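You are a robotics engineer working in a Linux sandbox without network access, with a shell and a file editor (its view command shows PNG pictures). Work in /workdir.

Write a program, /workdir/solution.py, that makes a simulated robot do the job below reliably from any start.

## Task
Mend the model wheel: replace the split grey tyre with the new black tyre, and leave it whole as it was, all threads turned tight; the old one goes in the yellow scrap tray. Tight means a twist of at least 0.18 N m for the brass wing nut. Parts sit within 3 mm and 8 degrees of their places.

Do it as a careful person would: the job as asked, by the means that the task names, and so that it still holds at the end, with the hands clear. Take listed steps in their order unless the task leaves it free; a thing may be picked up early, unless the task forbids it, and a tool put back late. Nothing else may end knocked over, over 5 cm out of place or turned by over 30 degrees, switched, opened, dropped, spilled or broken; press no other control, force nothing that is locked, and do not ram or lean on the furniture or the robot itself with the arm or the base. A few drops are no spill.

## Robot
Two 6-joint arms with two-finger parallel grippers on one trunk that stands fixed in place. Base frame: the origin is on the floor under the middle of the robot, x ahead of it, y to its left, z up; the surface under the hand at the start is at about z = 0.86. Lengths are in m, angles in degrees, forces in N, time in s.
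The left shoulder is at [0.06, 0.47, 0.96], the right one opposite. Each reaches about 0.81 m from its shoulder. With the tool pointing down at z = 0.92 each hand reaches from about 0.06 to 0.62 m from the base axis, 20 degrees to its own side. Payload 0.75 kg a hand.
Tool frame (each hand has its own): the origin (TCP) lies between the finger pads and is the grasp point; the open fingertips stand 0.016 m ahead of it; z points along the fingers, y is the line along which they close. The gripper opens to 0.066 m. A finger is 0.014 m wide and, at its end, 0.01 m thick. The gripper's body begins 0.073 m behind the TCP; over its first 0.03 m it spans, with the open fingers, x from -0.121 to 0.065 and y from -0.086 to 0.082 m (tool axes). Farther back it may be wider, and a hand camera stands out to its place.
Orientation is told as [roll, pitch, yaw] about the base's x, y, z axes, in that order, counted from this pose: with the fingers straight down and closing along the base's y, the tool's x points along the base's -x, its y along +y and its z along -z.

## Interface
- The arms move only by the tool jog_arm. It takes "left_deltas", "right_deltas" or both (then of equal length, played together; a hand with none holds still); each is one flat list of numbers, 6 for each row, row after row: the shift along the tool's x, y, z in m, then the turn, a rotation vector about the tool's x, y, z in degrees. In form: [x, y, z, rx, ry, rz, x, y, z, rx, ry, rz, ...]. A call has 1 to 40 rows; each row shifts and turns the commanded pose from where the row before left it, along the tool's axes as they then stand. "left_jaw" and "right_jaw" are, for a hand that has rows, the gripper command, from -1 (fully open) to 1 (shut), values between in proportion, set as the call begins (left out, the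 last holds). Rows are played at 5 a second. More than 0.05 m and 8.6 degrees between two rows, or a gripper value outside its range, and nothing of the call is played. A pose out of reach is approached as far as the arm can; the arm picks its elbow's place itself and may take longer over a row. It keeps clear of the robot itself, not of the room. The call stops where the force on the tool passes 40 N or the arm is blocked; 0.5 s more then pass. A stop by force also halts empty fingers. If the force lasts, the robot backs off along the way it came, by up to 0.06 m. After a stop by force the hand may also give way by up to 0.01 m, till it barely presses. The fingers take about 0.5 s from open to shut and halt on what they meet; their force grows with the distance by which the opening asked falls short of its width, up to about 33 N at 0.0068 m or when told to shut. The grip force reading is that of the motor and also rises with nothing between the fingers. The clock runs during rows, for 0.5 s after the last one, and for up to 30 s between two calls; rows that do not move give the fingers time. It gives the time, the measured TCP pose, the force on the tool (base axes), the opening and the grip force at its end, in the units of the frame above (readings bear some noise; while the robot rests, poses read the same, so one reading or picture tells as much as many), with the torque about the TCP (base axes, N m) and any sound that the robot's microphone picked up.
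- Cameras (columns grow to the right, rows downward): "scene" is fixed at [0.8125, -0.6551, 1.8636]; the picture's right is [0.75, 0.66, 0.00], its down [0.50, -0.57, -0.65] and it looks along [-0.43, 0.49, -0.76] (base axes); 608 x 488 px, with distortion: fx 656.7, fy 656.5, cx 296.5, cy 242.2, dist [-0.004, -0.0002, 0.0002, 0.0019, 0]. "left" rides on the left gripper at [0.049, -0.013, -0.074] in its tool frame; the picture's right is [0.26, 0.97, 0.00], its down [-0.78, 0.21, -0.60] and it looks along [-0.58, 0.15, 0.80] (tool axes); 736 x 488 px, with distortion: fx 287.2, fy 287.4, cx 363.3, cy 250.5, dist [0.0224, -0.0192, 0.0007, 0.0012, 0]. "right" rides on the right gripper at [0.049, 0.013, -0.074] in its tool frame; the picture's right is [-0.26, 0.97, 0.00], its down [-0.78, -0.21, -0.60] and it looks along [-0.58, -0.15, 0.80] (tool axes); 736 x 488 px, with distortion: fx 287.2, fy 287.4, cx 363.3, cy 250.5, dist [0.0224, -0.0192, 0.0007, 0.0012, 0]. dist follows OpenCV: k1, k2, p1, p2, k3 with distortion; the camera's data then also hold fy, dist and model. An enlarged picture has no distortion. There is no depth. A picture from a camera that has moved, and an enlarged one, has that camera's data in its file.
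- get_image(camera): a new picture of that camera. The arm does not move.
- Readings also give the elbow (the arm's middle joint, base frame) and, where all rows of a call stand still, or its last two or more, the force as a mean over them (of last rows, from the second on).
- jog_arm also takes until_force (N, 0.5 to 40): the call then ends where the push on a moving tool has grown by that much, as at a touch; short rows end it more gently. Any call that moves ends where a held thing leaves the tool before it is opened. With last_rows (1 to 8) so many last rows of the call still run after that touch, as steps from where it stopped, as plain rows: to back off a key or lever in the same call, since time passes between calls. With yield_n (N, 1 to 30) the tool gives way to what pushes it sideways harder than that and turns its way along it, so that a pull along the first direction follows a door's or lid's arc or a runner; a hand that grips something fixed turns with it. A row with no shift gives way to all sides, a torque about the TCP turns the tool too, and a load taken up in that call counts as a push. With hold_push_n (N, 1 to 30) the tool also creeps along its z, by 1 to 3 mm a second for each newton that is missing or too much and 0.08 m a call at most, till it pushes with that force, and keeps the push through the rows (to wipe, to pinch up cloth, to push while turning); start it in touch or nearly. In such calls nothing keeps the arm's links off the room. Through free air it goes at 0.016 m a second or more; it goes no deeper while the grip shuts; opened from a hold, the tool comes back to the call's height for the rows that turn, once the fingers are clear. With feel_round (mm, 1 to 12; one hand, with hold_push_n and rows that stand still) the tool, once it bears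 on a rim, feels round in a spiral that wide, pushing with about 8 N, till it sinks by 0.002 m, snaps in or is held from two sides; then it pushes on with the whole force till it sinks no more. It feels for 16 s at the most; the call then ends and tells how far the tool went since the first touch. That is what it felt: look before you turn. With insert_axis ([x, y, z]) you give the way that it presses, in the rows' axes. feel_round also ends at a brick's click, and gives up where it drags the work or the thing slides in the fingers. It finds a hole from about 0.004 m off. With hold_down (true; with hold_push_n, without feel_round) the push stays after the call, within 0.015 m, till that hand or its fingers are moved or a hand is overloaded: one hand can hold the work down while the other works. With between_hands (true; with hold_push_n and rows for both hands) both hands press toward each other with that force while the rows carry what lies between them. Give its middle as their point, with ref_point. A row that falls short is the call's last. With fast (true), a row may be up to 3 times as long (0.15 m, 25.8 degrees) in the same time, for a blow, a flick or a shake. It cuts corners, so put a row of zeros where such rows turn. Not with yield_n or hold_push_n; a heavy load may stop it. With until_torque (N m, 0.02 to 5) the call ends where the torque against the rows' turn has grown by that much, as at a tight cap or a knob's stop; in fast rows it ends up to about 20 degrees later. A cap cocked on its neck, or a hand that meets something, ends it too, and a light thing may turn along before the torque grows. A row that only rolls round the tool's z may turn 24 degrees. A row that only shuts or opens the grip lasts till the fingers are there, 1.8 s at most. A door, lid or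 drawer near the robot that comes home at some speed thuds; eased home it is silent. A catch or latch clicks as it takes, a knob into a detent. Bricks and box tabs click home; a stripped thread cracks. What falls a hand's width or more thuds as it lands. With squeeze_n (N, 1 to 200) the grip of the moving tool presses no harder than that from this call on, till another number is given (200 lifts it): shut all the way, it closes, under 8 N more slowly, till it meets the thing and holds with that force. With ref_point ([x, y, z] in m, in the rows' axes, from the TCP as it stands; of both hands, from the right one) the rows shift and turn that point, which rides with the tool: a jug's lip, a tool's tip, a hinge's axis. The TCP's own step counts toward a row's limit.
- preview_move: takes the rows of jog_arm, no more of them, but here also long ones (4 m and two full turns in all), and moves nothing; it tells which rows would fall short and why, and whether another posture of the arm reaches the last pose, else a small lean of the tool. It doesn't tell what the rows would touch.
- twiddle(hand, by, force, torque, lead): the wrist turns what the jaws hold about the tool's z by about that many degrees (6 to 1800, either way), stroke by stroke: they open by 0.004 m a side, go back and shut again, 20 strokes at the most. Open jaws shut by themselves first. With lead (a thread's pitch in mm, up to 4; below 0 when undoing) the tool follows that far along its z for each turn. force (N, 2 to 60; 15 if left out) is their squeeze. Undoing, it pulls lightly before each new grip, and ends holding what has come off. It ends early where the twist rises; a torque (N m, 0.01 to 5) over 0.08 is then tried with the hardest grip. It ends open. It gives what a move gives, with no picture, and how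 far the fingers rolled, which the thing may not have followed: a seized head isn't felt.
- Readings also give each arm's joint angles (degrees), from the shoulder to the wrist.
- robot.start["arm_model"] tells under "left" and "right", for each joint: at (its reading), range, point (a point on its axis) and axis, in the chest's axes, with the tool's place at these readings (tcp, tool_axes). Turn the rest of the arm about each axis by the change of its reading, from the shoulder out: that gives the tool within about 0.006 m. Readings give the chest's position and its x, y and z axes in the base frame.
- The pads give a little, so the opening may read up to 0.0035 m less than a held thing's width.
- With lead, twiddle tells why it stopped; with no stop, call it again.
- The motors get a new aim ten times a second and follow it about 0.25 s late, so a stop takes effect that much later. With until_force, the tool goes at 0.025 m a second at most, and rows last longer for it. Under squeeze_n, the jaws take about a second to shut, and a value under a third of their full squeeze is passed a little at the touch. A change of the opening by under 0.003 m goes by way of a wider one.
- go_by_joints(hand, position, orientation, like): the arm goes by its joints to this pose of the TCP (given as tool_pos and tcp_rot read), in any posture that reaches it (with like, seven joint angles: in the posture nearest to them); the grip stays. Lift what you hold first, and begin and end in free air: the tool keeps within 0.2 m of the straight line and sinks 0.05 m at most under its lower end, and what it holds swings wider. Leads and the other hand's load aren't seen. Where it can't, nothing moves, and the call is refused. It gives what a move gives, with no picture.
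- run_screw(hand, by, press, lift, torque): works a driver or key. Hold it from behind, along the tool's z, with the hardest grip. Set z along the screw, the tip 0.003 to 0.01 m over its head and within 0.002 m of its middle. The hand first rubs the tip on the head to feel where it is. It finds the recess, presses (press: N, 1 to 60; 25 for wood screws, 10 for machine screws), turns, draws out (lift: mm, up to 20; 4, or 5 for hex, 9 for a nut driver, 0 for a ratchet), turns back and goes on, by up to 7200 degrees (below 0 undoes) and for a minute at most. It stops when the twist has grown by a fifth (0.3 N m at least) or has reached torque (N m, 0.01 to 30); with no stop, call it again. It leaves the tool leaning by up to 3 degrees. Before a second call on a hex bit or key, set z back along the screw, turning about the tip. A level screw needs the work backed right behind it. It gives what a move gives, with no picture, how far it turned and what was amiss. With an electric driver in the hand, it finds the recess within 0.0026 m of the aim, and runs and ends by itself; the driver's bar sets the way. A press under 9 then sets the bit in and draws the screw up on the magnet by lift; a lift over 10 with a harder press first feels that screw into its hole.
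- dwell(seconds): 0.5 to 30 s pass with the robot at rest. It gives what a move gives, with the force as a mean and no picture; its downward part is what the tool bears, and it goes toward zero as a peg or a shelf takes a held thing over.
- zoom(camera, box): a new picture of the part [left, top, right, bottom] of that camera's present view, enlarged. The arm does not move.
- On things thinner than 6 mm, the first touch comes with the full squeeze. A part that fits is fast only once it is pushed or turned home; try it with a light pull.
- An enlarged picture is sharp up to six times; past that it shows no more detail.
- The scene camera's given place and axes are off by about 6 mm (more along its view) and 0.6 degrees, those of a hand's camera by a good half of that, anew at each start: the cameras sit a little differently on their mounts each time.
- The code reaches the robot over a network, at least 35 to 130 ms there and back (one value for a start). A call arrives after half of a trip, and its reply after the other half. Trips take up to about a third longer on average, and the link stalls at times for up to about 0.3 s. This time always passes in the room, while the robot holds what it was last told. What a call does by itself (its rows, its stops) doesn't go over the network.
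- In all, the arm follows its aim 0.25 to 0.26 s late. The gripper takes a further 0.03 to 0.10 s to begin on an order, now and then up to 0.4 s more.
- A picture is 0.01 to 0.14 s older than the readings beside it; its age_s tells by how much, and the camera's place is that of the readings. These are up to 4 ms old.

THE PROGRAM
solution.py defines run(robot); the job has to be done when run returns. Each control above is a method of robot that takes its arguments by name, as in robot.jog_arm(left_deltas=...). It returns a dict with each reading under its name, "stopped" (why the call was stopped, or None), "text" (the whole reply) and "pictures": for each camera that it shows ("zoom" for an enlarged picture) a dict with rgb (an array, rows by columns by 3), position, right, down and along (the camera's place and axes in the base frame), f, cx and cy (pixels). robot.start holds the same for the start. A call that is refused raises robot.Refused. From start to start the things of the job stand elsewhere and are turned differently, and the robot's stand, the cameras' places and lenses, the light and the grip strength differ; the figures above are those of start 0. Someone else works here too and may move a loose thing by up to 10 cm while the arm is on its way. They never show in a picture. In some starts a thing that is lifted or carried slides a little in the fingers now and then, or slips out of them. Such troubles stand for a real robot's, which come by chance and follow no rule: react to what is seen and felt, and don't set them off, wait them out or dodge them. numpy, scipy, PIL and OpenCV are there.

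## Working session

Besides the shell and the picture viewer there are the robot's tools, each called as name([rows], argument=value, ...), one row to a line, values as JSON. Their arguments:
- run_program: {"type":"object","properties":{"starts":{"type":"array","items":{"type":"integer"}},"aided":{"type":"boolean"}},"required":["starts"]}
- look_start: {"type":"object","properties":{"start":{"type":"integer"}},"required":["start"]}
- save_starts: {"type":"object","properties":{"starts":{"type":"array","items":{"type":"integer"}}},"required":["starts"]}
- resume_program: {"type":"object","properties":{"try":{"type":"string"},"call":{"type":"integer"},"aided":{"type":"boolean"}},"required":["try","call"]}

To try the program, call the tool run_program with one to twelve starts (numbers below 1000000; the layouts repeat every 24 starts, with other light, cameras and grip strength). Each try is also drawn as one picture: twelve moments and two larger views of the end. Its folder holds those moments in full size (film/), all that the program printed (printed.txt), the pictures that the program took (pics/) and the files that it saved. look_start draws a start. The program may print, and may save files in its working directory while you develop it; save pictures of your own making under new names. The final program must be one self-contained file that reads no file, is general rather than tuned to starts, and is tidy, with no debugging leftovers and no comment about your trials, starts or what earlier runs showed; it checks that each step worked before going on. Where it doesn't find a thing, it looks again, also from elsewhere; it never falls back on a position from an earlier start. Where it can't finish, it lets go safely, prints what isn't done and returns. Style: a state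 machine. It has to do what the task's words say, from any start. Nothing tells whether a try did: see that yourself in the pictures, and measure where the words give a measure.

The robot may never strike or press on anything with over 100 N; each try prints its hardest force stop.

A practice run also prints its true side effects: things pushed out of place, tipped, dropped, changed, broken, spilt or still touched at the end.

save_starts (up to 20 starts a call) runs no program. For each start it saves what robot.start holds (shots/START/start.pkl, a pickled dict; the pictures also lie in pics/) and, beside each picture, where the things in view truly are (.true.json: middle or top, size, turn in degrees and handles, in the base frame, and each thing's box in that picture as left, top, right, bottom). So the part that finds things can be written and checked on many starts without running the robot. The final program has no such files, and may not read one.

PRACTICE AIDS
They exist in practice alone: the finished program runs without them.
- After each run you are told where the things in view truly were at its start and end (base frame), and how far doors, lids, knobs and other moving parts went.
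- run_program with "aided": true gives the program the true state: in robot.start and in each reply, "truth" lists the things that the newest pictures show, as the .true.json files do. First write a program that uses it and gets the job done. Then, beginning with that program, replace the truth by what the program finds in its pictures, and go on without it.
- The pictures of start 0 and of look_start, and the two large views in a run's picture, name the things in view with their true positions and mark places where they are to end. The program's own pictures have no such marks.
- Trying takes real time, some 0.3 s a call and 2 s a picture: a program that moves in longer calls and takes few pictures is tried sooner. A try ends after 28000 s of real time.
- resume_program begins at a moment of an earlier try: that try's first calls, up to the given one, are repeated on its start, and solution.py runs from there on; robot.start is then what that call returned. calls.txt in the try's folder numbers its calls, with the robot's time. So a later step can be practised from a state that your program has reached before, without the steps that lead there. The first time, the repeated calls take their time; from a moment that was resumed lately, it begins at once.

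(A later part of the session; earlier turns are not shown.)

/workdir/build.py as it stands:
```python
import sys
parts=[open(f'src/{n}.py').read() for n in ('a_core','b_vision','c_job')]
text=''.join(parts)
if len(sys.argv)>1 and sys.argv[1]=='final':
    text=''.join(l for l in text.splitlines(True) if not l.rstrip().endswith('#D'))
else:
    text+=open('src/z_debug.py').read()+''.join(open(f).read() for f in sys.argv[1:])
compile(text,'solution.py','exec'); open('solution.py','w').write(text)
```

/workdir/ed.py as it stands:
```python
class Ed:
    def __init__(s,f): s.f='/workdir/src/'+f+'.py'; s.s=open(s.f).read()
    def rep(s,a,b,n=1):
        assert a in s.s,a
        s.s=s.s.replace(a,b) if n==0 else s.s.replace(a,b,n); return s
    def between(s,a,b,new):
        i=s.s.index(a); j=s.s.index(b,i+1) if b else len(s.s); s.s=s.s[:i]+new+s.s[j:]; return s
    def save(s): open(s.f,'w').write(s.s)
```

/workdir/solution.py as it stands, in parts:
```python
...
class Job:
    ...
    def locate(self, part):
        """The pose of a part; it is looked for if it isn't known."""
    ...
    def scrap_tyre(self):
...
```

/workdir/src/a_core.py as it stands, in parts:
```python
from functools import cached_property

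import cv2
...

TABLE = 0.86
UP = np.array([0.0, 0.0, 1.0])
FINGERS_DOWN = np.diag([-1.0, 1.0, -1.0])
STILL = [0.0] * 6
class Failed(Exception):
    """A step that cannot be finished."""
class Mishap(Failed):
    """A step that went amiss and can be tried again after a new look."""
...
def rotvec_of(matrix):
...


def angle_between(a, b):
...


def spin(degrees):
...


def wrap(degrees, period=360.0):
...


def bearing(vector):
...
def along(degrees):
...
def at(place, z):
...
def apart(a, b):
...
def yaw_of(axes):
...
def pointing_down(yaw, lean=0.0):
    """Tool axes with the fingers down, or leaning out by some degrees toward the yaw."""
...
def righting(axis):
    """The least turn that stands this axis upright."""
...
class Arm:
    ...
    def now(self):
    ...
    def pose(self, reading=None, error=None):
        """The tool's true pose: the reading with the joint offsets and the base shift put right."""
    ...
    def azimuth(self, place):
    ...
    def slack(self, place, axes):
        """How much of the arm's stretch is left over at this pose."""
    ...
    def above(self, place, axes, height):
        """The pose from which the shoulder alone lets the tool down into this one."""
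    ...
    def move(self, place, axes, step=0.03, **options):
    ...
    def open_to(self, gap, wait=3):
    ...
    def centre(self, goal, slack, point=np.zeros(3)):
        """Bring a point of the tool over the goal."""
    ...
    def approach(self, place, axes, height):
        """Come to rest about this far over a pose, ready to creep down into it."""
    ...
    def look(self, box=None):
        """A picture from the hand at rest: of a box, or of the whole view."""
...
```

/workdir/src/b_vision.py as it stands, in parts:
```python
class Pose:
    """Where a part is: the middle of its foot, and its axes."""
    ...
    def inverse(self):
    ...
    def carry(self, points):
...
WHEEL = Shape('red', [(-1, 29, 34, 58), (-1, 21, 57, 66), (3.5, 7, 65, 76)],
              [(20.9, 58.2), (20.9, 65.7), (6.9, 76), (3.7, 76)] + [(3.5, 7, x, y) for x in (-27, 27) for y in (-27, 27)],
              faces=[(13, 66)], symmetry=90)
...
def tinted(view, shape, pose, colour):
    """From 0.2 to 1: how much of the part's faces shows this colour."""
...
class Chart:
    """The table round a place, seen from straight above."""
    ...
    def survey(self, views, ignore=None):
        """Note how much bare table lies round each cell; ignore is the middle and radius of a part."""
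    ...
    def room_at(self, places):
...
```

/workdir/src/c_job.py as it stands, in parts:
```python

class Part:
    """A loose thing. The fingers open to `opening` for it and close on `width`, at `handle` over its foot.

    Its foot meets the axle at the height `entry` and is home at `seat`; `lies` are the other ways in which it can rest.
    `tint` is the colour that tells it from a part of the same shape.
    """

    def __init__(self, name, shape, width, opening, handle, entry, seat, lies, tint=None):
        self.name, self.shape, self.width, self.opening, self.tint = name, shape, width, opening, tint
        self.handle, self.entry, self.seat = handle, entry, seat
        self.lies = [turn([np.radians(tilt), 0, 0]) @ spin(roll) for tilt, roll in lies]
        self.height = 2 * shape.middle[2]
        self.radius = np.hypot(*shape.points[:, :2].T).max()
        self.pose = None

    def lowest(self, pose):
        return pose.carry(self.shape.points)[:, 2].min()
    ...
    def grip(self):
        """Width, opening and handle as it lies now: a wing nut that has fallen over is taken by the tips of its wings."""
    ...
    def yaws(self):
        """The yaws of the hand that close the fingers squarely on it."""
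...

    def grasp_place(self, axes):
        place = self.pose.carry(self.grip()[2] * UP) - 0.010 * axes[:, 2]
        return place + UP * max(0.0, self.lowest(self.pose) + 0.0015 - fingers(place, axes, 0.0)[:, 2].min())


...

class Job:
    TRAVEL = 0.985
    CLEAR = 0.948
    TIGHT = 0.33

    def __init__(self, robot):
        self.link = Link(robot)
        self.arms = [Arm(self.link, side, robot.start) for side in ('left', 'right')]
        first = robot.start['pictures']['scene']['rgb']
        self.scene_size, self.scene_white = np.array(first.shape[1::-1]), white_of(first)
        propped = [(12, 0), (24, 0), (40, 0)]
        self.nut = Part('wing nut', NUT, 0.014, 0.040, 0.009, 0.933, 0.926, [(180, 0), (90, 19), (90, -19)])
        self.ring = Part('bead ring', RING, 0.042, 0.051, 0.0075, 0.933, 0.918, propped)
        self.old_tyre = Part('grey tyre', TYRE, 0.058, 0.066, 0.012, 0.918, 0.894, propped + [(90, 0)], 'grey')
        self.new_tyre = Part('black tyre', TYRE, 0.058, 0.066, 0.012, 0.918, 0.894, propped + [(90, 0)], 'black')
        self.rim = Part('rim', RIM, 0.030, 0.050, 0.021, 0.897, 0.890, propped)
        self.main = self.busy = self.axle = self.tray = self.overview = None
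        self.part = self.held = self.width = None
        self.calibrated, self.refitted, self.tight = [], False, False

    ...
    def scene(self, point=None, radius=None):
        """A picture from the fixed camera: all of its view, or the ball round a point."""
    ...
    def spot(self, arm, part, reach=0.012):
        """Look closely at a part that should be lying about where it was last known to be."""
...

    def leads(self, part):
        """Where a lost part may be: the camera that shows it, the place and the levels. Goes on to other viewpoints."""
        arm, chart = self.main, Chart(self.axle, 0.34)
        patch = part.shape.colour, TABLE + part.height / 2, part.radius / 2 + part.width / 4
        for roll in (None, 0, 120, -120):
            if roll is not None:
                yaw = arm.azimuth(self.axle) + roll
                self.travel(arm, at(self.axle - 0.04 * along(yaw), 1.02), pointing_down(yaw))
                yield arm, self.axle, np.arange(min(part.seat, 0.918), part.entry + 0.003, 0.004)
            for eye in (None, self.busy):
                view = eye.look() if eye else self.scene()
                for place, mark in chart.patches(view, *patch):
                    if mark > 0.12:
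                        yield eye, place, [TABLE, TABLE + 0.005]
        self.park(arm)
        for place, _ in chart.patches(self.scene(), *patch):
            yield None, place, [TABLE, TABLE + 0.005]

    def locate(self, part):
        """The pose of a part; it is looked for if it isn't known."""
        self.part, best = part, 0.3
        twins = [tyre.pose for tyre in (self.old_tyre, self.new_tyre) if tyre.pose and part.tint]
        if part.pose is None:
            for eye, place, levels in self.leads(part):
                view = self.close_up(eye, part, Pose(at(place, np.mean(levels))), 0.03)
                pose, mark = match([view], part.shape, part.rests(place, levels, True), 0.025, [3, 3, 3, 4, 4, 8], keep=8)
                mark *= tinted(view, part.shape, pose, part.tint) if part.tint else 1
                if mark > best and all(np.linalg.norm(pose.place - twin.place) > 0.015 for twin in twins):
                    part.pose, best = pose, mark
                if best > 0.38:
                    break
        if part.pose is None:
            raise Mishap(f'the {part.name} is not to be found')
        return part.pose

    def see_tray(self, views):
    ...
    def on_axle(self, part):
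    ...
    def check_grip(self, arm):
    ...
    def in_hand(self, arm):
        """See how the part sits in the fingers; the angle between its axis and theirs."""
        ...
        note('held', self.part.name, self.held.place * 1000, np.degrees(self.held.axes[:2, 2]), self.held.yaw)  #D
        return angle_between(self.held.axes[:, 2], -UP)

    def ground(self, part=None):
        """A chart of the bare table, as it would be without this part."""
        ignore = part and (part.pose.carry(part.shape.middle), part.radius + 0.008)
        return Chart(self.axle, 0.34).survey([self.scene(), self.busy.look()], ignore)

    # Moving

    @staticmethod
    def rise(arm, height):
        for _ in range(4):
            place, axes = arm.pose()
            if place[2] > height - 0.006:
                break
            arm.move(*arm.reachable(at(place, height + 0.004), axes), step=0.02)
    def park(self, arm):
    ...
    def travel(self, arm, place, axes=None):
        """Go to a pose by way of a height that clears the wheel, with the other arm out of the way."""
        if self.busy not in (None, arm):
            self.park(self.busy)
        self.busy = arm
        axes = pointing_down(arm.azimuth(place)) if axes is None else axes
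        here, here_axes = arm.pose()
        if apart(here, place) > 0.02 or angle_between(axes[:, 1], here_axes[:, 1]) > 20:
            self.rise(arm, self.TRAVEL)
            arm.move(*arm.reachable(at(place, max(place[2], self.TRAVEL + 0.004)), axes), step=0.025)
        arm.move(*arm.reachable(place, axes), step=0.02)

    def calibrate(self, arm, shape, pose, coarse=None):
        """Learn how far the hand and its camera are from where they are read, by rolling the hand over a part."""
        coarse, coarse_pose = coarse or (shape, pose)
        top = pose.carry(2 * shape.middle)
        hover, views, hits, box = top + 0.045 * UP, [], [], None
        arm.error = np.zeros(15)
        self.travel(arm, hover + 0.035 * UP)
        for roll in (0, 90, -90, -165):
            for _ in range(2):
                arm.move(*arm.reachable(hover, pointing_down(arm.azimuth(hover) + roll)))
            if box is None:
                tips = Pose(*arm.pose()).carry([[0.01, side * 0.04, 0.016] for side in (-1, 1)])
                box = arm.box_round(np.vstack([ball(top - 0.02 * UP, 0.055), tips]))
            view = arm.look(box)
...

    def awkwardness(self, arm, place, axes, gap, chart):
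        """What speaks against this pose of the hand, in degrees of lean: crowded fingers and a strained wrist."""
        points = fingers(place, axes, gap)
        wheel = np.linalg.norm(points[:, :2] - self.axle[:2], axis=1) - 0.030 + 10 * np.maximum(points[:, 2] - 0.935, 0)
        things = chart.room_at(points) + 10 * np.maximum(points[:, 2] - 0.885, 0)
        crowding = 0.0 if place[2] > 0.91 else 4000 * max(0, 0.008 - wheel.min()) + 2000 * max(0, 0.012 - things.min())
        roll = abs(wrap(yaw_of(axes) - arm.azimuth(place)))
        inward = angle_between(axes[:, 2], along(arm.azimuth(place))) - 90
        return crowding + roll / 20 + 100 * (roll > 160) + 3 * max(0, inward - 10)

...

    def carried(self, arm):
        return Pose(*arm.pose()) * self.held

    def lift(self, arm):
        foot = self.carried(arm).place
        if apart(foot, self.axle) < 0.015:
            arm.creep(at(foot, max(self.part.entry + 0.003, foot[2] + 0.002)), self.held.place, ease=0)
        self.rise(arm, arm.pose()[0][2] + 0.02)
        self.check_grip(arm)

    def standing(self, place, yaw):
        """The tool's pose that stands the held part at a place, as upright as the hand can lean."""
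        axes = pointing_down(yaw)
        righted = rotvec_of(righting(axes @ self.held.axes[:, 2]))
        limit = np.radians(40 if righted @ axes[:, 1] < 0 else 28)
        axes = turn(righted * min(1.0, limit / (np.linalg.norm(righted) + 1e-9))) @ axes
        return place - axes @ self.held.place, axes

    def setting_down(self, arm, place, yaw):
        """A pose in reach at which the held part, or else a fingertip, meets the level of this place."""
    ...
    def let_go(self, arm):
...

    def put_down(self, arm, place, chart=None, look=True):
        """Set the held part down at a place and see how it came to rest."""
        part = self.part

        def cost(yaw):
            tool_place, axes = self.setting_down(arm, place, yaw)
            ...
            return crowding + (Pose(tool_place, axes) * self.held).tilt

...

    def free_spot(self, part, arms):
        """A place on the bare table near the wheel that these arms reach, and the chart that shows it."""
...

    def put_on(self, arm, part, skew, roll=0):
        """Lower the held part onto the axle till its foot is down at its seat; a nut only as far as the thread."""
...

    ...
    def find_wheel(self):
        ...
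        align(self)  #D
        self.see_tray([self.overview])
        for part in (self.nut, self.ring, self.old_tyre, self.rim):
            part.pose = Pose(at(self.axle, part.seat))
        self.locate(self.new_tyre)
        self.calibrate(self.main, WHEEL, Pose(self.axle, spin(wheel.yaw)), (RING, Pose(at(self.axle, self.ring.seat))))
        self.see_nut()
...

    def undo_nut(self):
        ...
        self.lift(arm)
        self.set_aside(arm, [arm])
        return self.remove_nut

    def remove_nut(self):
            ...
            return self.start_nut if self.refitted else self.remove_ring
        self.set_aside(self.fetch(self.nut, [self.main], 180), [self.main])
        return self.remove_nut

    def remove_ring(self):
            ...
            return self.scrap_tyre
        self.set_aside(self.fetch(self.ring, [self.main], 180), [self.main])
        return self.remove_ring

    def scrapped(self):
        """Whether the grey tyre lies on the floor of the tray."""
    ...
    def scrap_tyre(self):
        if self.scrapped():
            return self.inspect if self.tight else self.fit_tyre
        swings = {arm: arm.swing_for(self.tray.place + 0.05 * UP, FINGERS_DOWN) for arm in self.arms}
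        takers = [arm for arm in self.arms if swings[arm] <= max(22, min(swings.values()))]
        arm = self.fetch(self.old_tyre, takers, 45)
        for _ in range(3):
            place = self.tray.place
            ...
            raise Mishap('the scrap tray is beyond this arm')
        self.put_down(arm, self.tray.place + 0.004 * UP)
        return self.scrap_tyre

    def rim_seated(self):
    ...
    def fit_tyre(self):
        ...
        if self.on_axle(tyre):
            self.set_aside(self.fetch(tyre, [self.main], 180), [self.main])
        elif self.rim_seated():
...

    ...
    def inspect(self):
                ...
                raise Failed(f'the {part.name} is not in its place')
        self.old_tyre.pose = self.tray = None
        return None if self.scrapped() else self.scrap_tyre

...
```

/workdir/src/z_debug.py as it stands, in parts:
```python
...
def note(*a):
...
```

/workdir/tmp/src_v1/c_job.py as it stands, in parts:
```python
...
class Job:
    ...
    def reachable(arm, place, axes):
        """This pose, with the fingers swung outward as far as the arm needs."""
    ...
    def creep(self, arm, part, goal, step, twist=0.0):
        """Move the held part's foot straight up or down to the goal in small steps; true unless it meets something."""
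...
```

View /workdir/tmp/s.png

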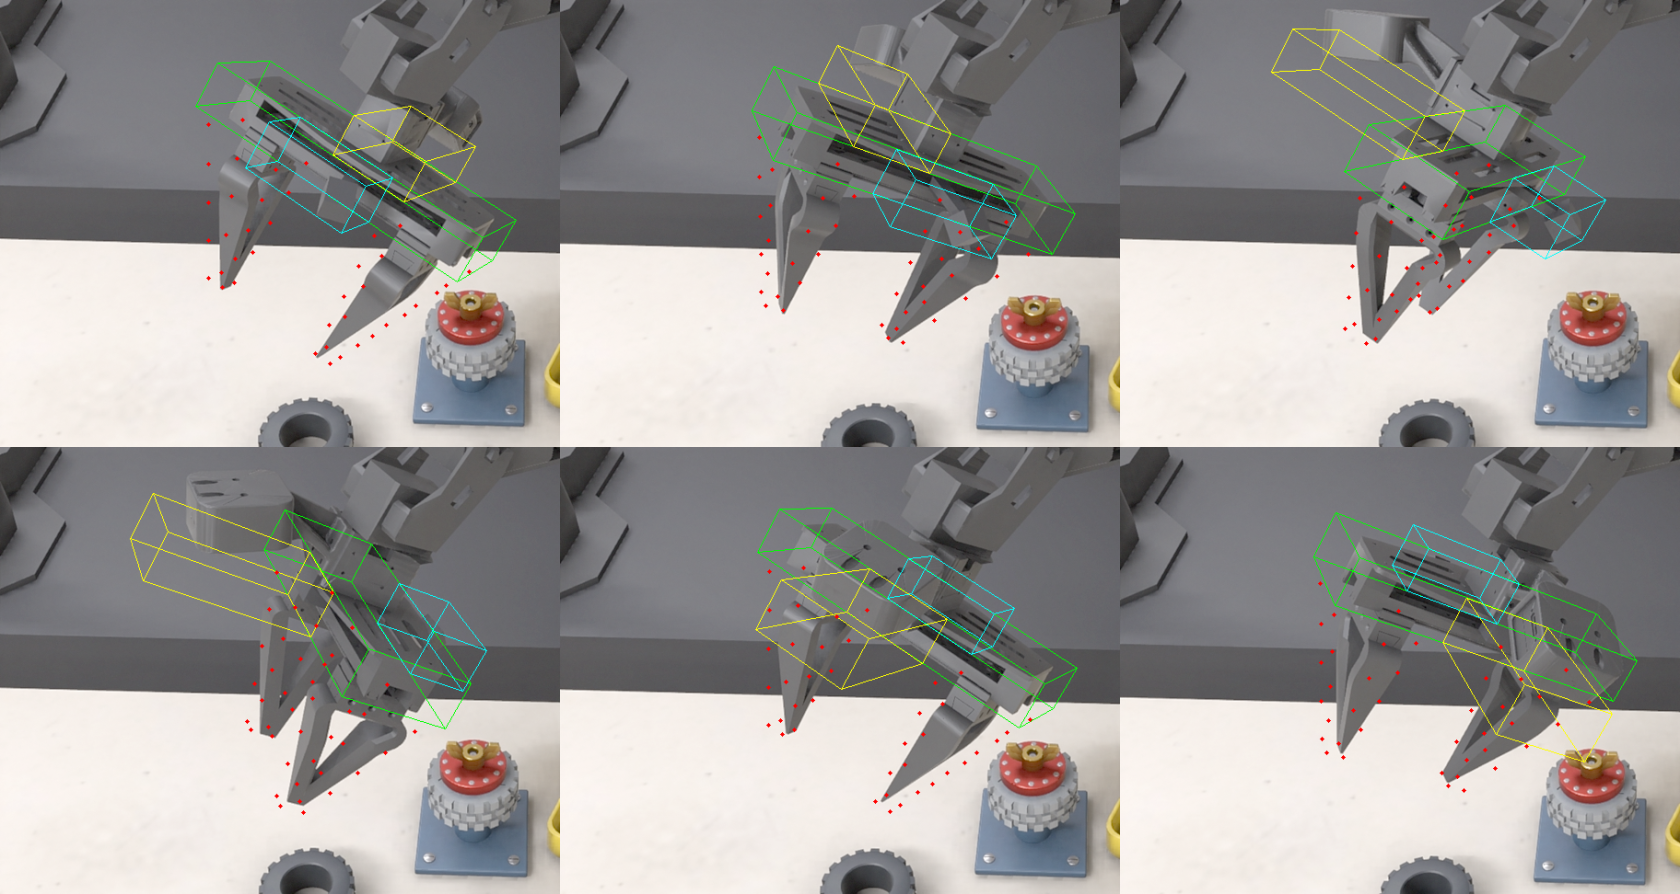

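```bash
cd /workdir && cp -r src tmp/src_v2 && cat > /tmp/e.py <<'EOF'
from ed import Ed
e=Ed('a_core')
e.rep("from functools import cached_property\n","from collections import namedtuple\nfrom functools import cached_property\nfrom itertools import product\n")
e.rep("TABLE = 0.86\n","TABLE = 0.86\nPLATE = 0.868\n")
e.save()
e=Ed('c_job')
e.rep('''

class Part:''','''

Grasp = namedtuple('Grasp', 'place axes opening width')
FINGER_GRID = np.array(list(product((-1, 0, 1), (-1, 1), (0, 1), np.arange(8) * 0.01))).T
GRIPPER_BODY = np.array([point for xs, half, z in (((-0.03, 0.03), 0.086, -0.07), ((0.04, 0.065), 0.03, -0.063), ((-0.121, -0.06), 0.025, -0.1))
                         for point in product(np.linspace(*xs, 5), np.linspace(-half, half, int(half / 0.006) + 1), [z])])


def fingers(place, axes, gap):
    """Points on the fingers, which grow wider and thicker from their tips up."""
    x, y, outer, back = FINGER_GRID
    return place + np.c_[x * (0.007 + 0.38 * back), y * (gap / 2 + outer * (0.010 + 0.3 * back)), 0.016 - back] @ axes.T


def solid(points):
    """The planes that bound these points and all that is under them."""
    return ConvexHull(np.vstack([points, points * [1, 1, 0] + 0.8 * UP])).equations


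class Part:''')
e.between("    def grasp_place(self, axes):","class Job:",'''    def grasps(self, loose):
        """The ways to take it as it lies. A loose grasp, whose width is unknown, only serves to move it into the open."""
        width, opening, handle = self.grip()
        middle, points = self.pose.carry(self.shape.middle if loose else handle * UP), self.pose.carry(self.shape.points)
        floors = [max(TABLE, points[:, 2].min())] + [PLATE] * (loose and points[:, 2].min() < PLATE < points[:, 2].max() - 0.004)
        for yaw, lean, floor in product(range(0, 360, 15) if loose else self.yaws(), range(-28, 41, 4), floors):
            axes = pointing_down(yaw, lean)
            place = middle - 0.010 * axes[:, 2]
            place += UP * max(0.0, floor + 0.0015 - fingers(place, axes, 0.0)[:, 2].min())
            span = 2 * np.abs((points - middle) @ axes[:, 1]).max()
            if not loose:
                yield Grasp(place, axes, opening, width), angle_between(self.pose.axes[:, 2], -axes[:, 2]) + 0.2 * abs(lean)
            elif span < 0.061:
                yield Grasp(place, axes, min(0.066, span + 0.012), None), 0.3 * abs(lean) + 2000 * (floor - floors[0])


''')
e.rep('''        self.main = self.busy = self.axle = self.tray = self.overview = None
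''','''        self.parts = self.nut, self.ring, self.old_tyre, self.new_tyre, self.rim
        self.main = self.busy = self.axle = self.stand = self.tray = self.overview = None
''')
e.rep("self.calibrated, self.refitted, self.tight = [], False, False","self.calibrated, self.binned, self.refitted, self.tight = [], False, False, False")
e.between("    def leads(self, part):","    def locate",'''    def leads(self, part):
        """Where a lost part may be: the camera that shows it, the place and the levels. Goes on to other viewpoints."""
        arm, chart = self.main, Chart(self.axle, 0.34)

        def on_table(eye):
            view = eye.look() if eye else self.scene()
            patches = chart.patches(view, part.shape.colour, TABLE + part.height / 2, part.radius / 2 + part.width / 4)
            return [(eye, place, [TABLE, TABLE + 0.006]) for place, mark in patches if mark > 0.15]

        for roll in (0, 120, -120):
            if part.handled:
                yaw = arm.azimuth(self.axle) + roll
                self.travel(arm, at(self.axle - 0.02 * along(yaw), 1.0), pointing_down(yaw))
                yield arm, self.axle, np.arange(min(part.seat, 0.918), part.entry + 0.003, 0.004)
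                yield from on_table(arm)
            self.park(self.busy)
            yield from on_table(None)
            part.handled = True

''')
e.rep("        self.pose = None\n\n    def lowest","        self.pose, self.handled = None, False\n\n    def lowest")
e.rep("mark *= tinted(view, part.shape, pose, part.tint) if part.tint else 1","mark *= tinted(view, part.shape, pose, part.tint) if part.tint and pose.tilt < 20 else 1")
e.between("    def ground(self, part=None):","    # Moving",'''    def ground(self, part):
        """What is round about, but for this part: a chart of the bare table, and the solids that are known."""
        ignore = None if self.held else (part.pose.carry(part.shape.middle), part.radius + 0.008)
        chart = Chart(self.axle, 0.34).survey([self.scene(), self.busy.look()], ignore)
        square = np.array(list(product((-1, 1), (-1, 1), [0])))
        things = [self.stand.carry(square * half + (top - TABLE) * UP) for half, top in ((0.036, PLATE), (0.009, 0.897))]
        things += [other.pose.carry(other.shape.points[::3]) for other in self.parts if other.pose and other is not part]
        if self.tray:
            wall = square * [0.002, 0.06, 0] + [0.059, 0, 0.024]
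            things += [self.tray.carry(wall @ spin(side).T) for side in range(0, 360, 90)]
        support = TABLE if self.held else part.lowest(part.pose) + 0.004
        return chart, [solid(points) for points in things if points[:, 2].max() > support]

''')
e.rep('''        hover, views, hits, box = top + 0.045 * UP, [], [], None
''','''        hover, views, hits, box = self.clear_over(top, 0.045, 0.975), [], [], None
''')
e.rep('''    def calibrate(self, arm''','''    def clear_over(self, top, height, by_wheel):
        """The place this high over a thing's top; next to the wheel it is no lower than the given level."""
        return at(top, max(top[2] + height, by_wheel * (apart(top, self.axle) < 0.1)))

    def calibrate(self, arm''')
e.between("    def awkwardness(","    def carried(",'''    def awkwardness(self, arm, place, axes, gaps, ground):
        """What speaks against this pose of the hand, in degrees of lean: crowded fingers and a strained wrist."""
        chart, solids = ground
        points = np.vstack([fingers(place, axes, gap) for gap in gaps] + [place + GRIPPER_BODY @ axes.T])
        points = points[points[:, 2] < 0.955]
        clear = min([(points @ planes[:, :3].T + planes[:, 3]).max(axis=1).min() for planes in solids], default=1.0)
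        room = (chart.room_at(points) + 10 * np.maximum(points[:, 2] - 0.885, 0)).min()
        roll = abs(wrap(yaw_of(axes) - arm.azimuth(place)))
        inward = angle_between(axes[:, 2], along(arm.azimuth(place))) - 90
        return (self.BLOCKED * (clear < 0.001) + 3000 * max(0, 0.008 - clear) + 2000 * max(0, 0.012 - room)
                + roll / 20 + 100 * (roll > 160) + 3 * max(0, inward - 10))

    def best_grasp(self, part, ground, costs, like=None):
        """The arm and the grasp that take this part best; costs holds the arms to choose from, with what speaks against each."""
        for loose in (False, True):
            options = [(cost + costs[arm] + self.awkwardness(arm, grasp.place, grasp.axes, (grasp.opening, grasp.width or part.width), ground)
                        + (0 if like is None else 20 * np.linalg.norm(rotvec_of(grasp.axes @ like.T))), arm, grasp)
                       for grasp, cost in part.grasps(loose) for arm in costs
                       if arm.slack(*arm.above(grasp.place, grasp.axes, 0.03)) > -0.003]
            cost, arm, grasp = min(options, key=lambda option: option[0], default=(self.BLOCKED, None, None))
            if cost < self.BLOCKED:
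                note('grasp', part.name, arm.side, 'loose' * loose, 'roll', wrap(yaw_of(grasp.axes) - arm.azimuth(part.pose.place)), 'lean', np.degrees(-(spin(-arm.azimuth(grasp.place)) @ grasp.axes)[:2, 2]), 'cost', cost)  #D
                return arm, grasp
        raise Mishap(f'no hand can get at the {part.name}')

    def set_true(self, arm, near):
        """Calibrate the second arm on a round part that lies flat, as near to this place as may be."""
        flat = [part for part in (self.ring, self.old_tyre, self.new_tyre)
                if part.pose and part.pose.tilt < 8 and (part is self.ring or not self.on_axle(part))]
        if not flat:
            raise Mishap('there is nothing to set the hand true by')
        self.part = min(flat, key=lambda part: apart(part.pose.place, near) + apart(part.pose.place, arm.shoulder))
        self.calibrate(arm, self.part.shape, self.part.pose)

    def go_over(self, arm, part, grasp):
        """Hover over a grasp, clear of the part; tells how high."""
        height = self.clear_over(at(grasp.place, part.pose.carry(part.shape.points)[:, 2].max()), 0.030, 0.955)[2] - grasp.place[2]
        self.travel(arm, *arm.above(grasp.place, grasp.axes, height))
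        return height

    def take(self, part, takers):
        """Go over a part, look at it, close the fingers on it and lift it clear; the arm, and whether its grasp is square."""
        arms = [self.main] if self.on_axle(part) else self.arms
        ground = self.ground(part)
        arm, grasp = self.best_grasp(part, ground, {arm: 0 if arm in takers else 30 if arm in self.calibrated else 55 for arm in arms})
        if arm not in self.calibrated:
            self.set_true(arm, grasp.place)
        arm.open_to(0.066, 1)
        self.go_over(arm, part, grasp)
        self.spot(arm, part, 0.02)
        arm, grasp = self.best_grasp(part, ground, {arm: 0}, grasp.axes)
        height = self.go_over(arm, part, grasp)
        arm.open_to(grasp.opening, 1)
        arm.approach(grasp.place, grasp.axes, height)
        if arm.creep(grasp.place, slack=0.002) > 0.004:
            raise Mishap(f'the fingers do not get down to the {part.name}')
        arm.centre(grasp.place, 0.0008)
        if grasp.width is None:
            part.pose = Pose(at(part.pose.carry(part.shape.middle), part.lowest(part.pose)))
        self.shut(arm, part, grasp.width)
        self.lift(arm)
        return arm, grasp.width is not None

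    def shut(self, arm, part, width):
        arm.open_to(0, 5)
        self.part, self.width, part.handled = part, width or arm.now().gap, True
        self.check_grip(arm)
        self.held = Pose(*arm.pose()).inverse() * part.pose

''')
e.between("    def lift(self, arm):","    def standing(",'''    def lift(self, arm):
        """Raise the held part: straight up the axle, or first out from under the wheel."""
        pose, (place, axes) = self.carried(arm), arm.pose()
        middle = pose.carry(self.part.shape.middle)
        overhung = self.part.radius + 0.034 - apart(middle, self.axle)
        if apart(pose.place, self.axle) < 0.015:
            arm.creep(at(pose.place, max(self.part.entry + 0.003, pose.place[2] + 0.002)), self.held.place, ease=0)
        elif overhung > 0 and self.part.lowest(pose) < 0.88:
            arm.move(*arm.reachable(place + (overhung + 0.003) * along(bearing(middle - self.axle)) + 0.012 * UP, axes), step=0.008)
        self.rise(arm, arm.pose()[0][2] + 0.02)
        self.check_grip(arm)

''')
e.between("    def put_down(","    def put_on(",'''    def put_down(self, arm, place, ground=None, look=True):
        """Set the held part down at a place and see how it came to rest; with no look, it has to be looked for again."""
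        part = self.part

        def cost(yaw):
            tool_place, axes = self.setting_down(arm, place, yaw)
            gaps = self.width, max(part.opening, self.width + 0.008)
            crowding = self.awkwardness(arm, tool_place, axes, gaps, ground) if ground else abs(yaw - arm.azimuth(place))
            return crowding + (Pose(tool_place, axes) * self.held).tilt

        yaw = min(arm.azimuth(place) + np.arange(-150, 151, 15), key=cost)
        self.travel(arm, *arm.above(*self.setting_down(arm, place, yaw), 0.035))
        if look:
            self.in_hand(arm)
        tool_place, axes = self.setting_down(arm, place, yaw)
        arm.approach(tool_place, axes, 0.018)
        arm.creep(tool_place - 0.002 * UP, slack=0.004)
        self.let_go(arm)
        note('let go', part.name, 'tilt', part.pose.tilt)  #D
        level = look and part.pose.tilt < 30
        part.pose = Pose(at(part.pose.place, place[2]), righting(part.pose.axes[:, 2]) @ part.pose.axes) if level else None
        if level:
            self.spot(arm, part)

    def set_aside(self, arm, taker, look=True):
        """Put the held part on the bare table near the wheel, where the taker can get it too."""
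        self.rise(arm, self.TRAVEL)
        ground = self.ground(self.part)
        chart, radius = ground[0], self.part.radius
        places = np.dstack([chart.places, np.full(chart.room.shape, TABLE + 0.05)])
        spare = np.min([one.slack(places, FINGERS_DOWN) + 0.03 * (one is not self.main) for one in (arm, taker)], axis=0)
        away = np.linalg.norm(chart.places - self.axle[:2], axis=-1)
        worth = (4 * np.minimum(chart.room - radius, 0.035) + np.minimum(spare, 0.05) + 2 * np.minimum(spare, 0)
                 - 0.5 * away - 4 * np.maximum(0.105 - away, 0) - (chart.room < radius + 0.005))
        cell = np.unravel_index(worth.argmax(), worth.shape)
        note('spot', places[cell] - self.axle, chart.room[cell], spare[cell])  #D
        self.put_down(arm, at(chart.places[cell], TABLE), ground, look)

    def take_off(self, part):
        arm, square = self.take(part, [self.main])
        self.set_aside(arm, self.main, square)

    def fetch(self, part, takers, skew):
        """Get a part into the hand of one of the takers, askew by so many degrees at most; it may be set down on the way."""
        for _ in range(8):
            arm, square = self.take(part, takers)
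            if square and arm in takers and self.in_hand(arm) <= skew:
                return arm
            self.set_aside(arm, takers[0], square)
        raise Failed(f'the {part.name} cannot be taken squarely')

''')
e.rep("    TIGHT = 0.33\n","    TIGHT = 0.33\n    BLOCKED = 1000\n")
e.rep("        self.see_tray([self.overview])\n","        self.stand = Pose(self.axle, spin(wheel.yaw))\n        self.see_tray([self.overview])\n")
e.rep("self.calibrate(self.main, WHEEL, Pose(self.axle, spin(wheel.yaw)),","self.calibrate(self.main, WHEEL, self.stand,")
e.rep("        self.set_aside(arm, [arm])\n","        self.set_aside(arm, arm)\n")
e.rep("self.set_aside(self.fetch(self.nut, [self.main], 180), [self.main])","self.take_off(self.nut)")
e.rep("self.set_aside(self.fetch(self.ring, [self.main], 180), [self.main])","self.take_off(self.ring)")
e.rep("self.set_aside(self.fetch(tyre, [self.main], 180), [self.main])","self.take_off(tyre)")
e.rep('''        if self.scrapped():
            return self.inspect if self.tight else self.fit_tyre
''','''        if self.scrapped() and self.binned:
            return self.inspect if self.tight else self.fit_tyre
        self.binned = self.scrapped()
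''')
e.rep('''        arm = self.fetch(self.old_tyre, takers, 45)
''','''        arm, self.binned = self.fetch(self.old_tyre, takers, 30), False
''')
e.rep('''        self.put_down(arm, self.tray.place + 0.004 * UP)
''','''        self.put_down(arm, self.tray.place + 0.004 * UP)
        self.binned = True
''')
e.rep('''                self.rise(arm, self.TRAVEL)
                self.put_down(arm, *self.free_spot(part, [arm, self.main]), look=False)
''','''                self.set_aside(arm, self.main, look=False)
''')
e.rep('''        self.old_tyre.pose = self.tray = None
''','''        self.old_tyre.pose, self.old_tyre.handled, self.tray = None, False, None
''')
e.save()
EOF
PYTHONPATH=. python3 /tmp/e.py; python3 build.py src/x_drop.py; sed -n '/def scrapped/,/def rim_seated/p' src/c_job.py
```

```text
    def scrapped(self):
        """Whether the grey tyre lies on the floor of the tray."""
        if self.tray is None:
            self.park(self.busy)
            self.see_tray([self.scene()])
        tyre = self.locate(self.old_tyre)
        offset = self.tray.inverse().carry(tyre.carry(TYRE.middle))
        return np.abs(offset[:2]).max() < 0.036 and offset[2] < 0.022 and tyre.tilt < 12

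    def scrap_tyre(self):
        if self.scrapped() and self.binned:
            return self.inspect if self.tight else self.fit_tyre
        self.binned = self.scrapped()
        swings = {arm: arm.swing_for(self.tray.place + 0.05 * UP, FINGERS_DOWN) for arm in self.arms}
        takers = [arm for arm in self.arms if swings[arm] <= max(22, min(swings.values()))]
        arm, self.binned = self.fetch(self.old_tyre, takers, 30), False
        for _ in range(3):
            place = self.tray.place
            self.travel(arm, at(place - 0.03 * along(arm.azimuth(place)), self.TRAVEL + 0.02))
            self.see_tray([self.scene(), arm.look()])
            if apart(place, self.tray.place) < 0.015:
                break
        if arm.swing_for(self.tray.place + 0.05 * UP, FINGERS_DOWN) > 36:
            raise Mishap('the scrap tray is beyond this arm')
        self.put_down(arm, self.tray.place + 0.004 * UP)
        self.binned = True
        return self.scrap_tyre

    def rim_seated(self):
```

```bash
cd /workdir && cat > /tmp/e.py <<'EOF'
from ed import Ed
e=Ed('c_job')
e.rep("        self.pose, self.handled = None, False\n","        self.pose = None\n")
e.rep("def leads(self, part):","def leads(self, part, afar):")
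e.rep('''        for roll in (0, 120, -120):
            if part.handled:
''','''        for roll in [None] * afar + [0, 120, -120]:
            if roll is not None:
''')
e.rep("            part.handled = True\n","")
e.rep('''    def locate(self, part):
        """The pose of a part; it is looked for if it isn't known."""''','''    def locate(self, part, afar=False):
        """The pose of a part. If that isn't known, it is looked for: first on the axle, or first from afar."""''')
e.rep("self.leads(part):","self.leads(part, afar):")
e.rep("self.part, self.width, part.handled = part, width or arm.now().gap, True","self.part, self.width = part, width or arm.now().gap")
e.rep("        self.locate(self.new_tyre)\n","        self.locate(self.new_tyre, afar=True)\n")
e.rep('''        self.old_tyre.pose, self.old_tyre.handled, self.tray = None, False, None
''','''        self.old_tyre.pose = self.tray = None
        self.locate(self.old_tyre, afar=True)
''')
e.rep('''    def scrap_tyre(self):
''','''    def scrap_tyre(self):
        """A tyre that has fallen into the tray is taken up once more, if it can be, and set down properly."""
''')
e.save()
EOF
PYTHONPATH=. python3 /tmp/e.py; python3 build.py src/x_drop.py; python3 -m pyflakes solution.py 2>/dev/null | head
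```

```text
(no output)
```

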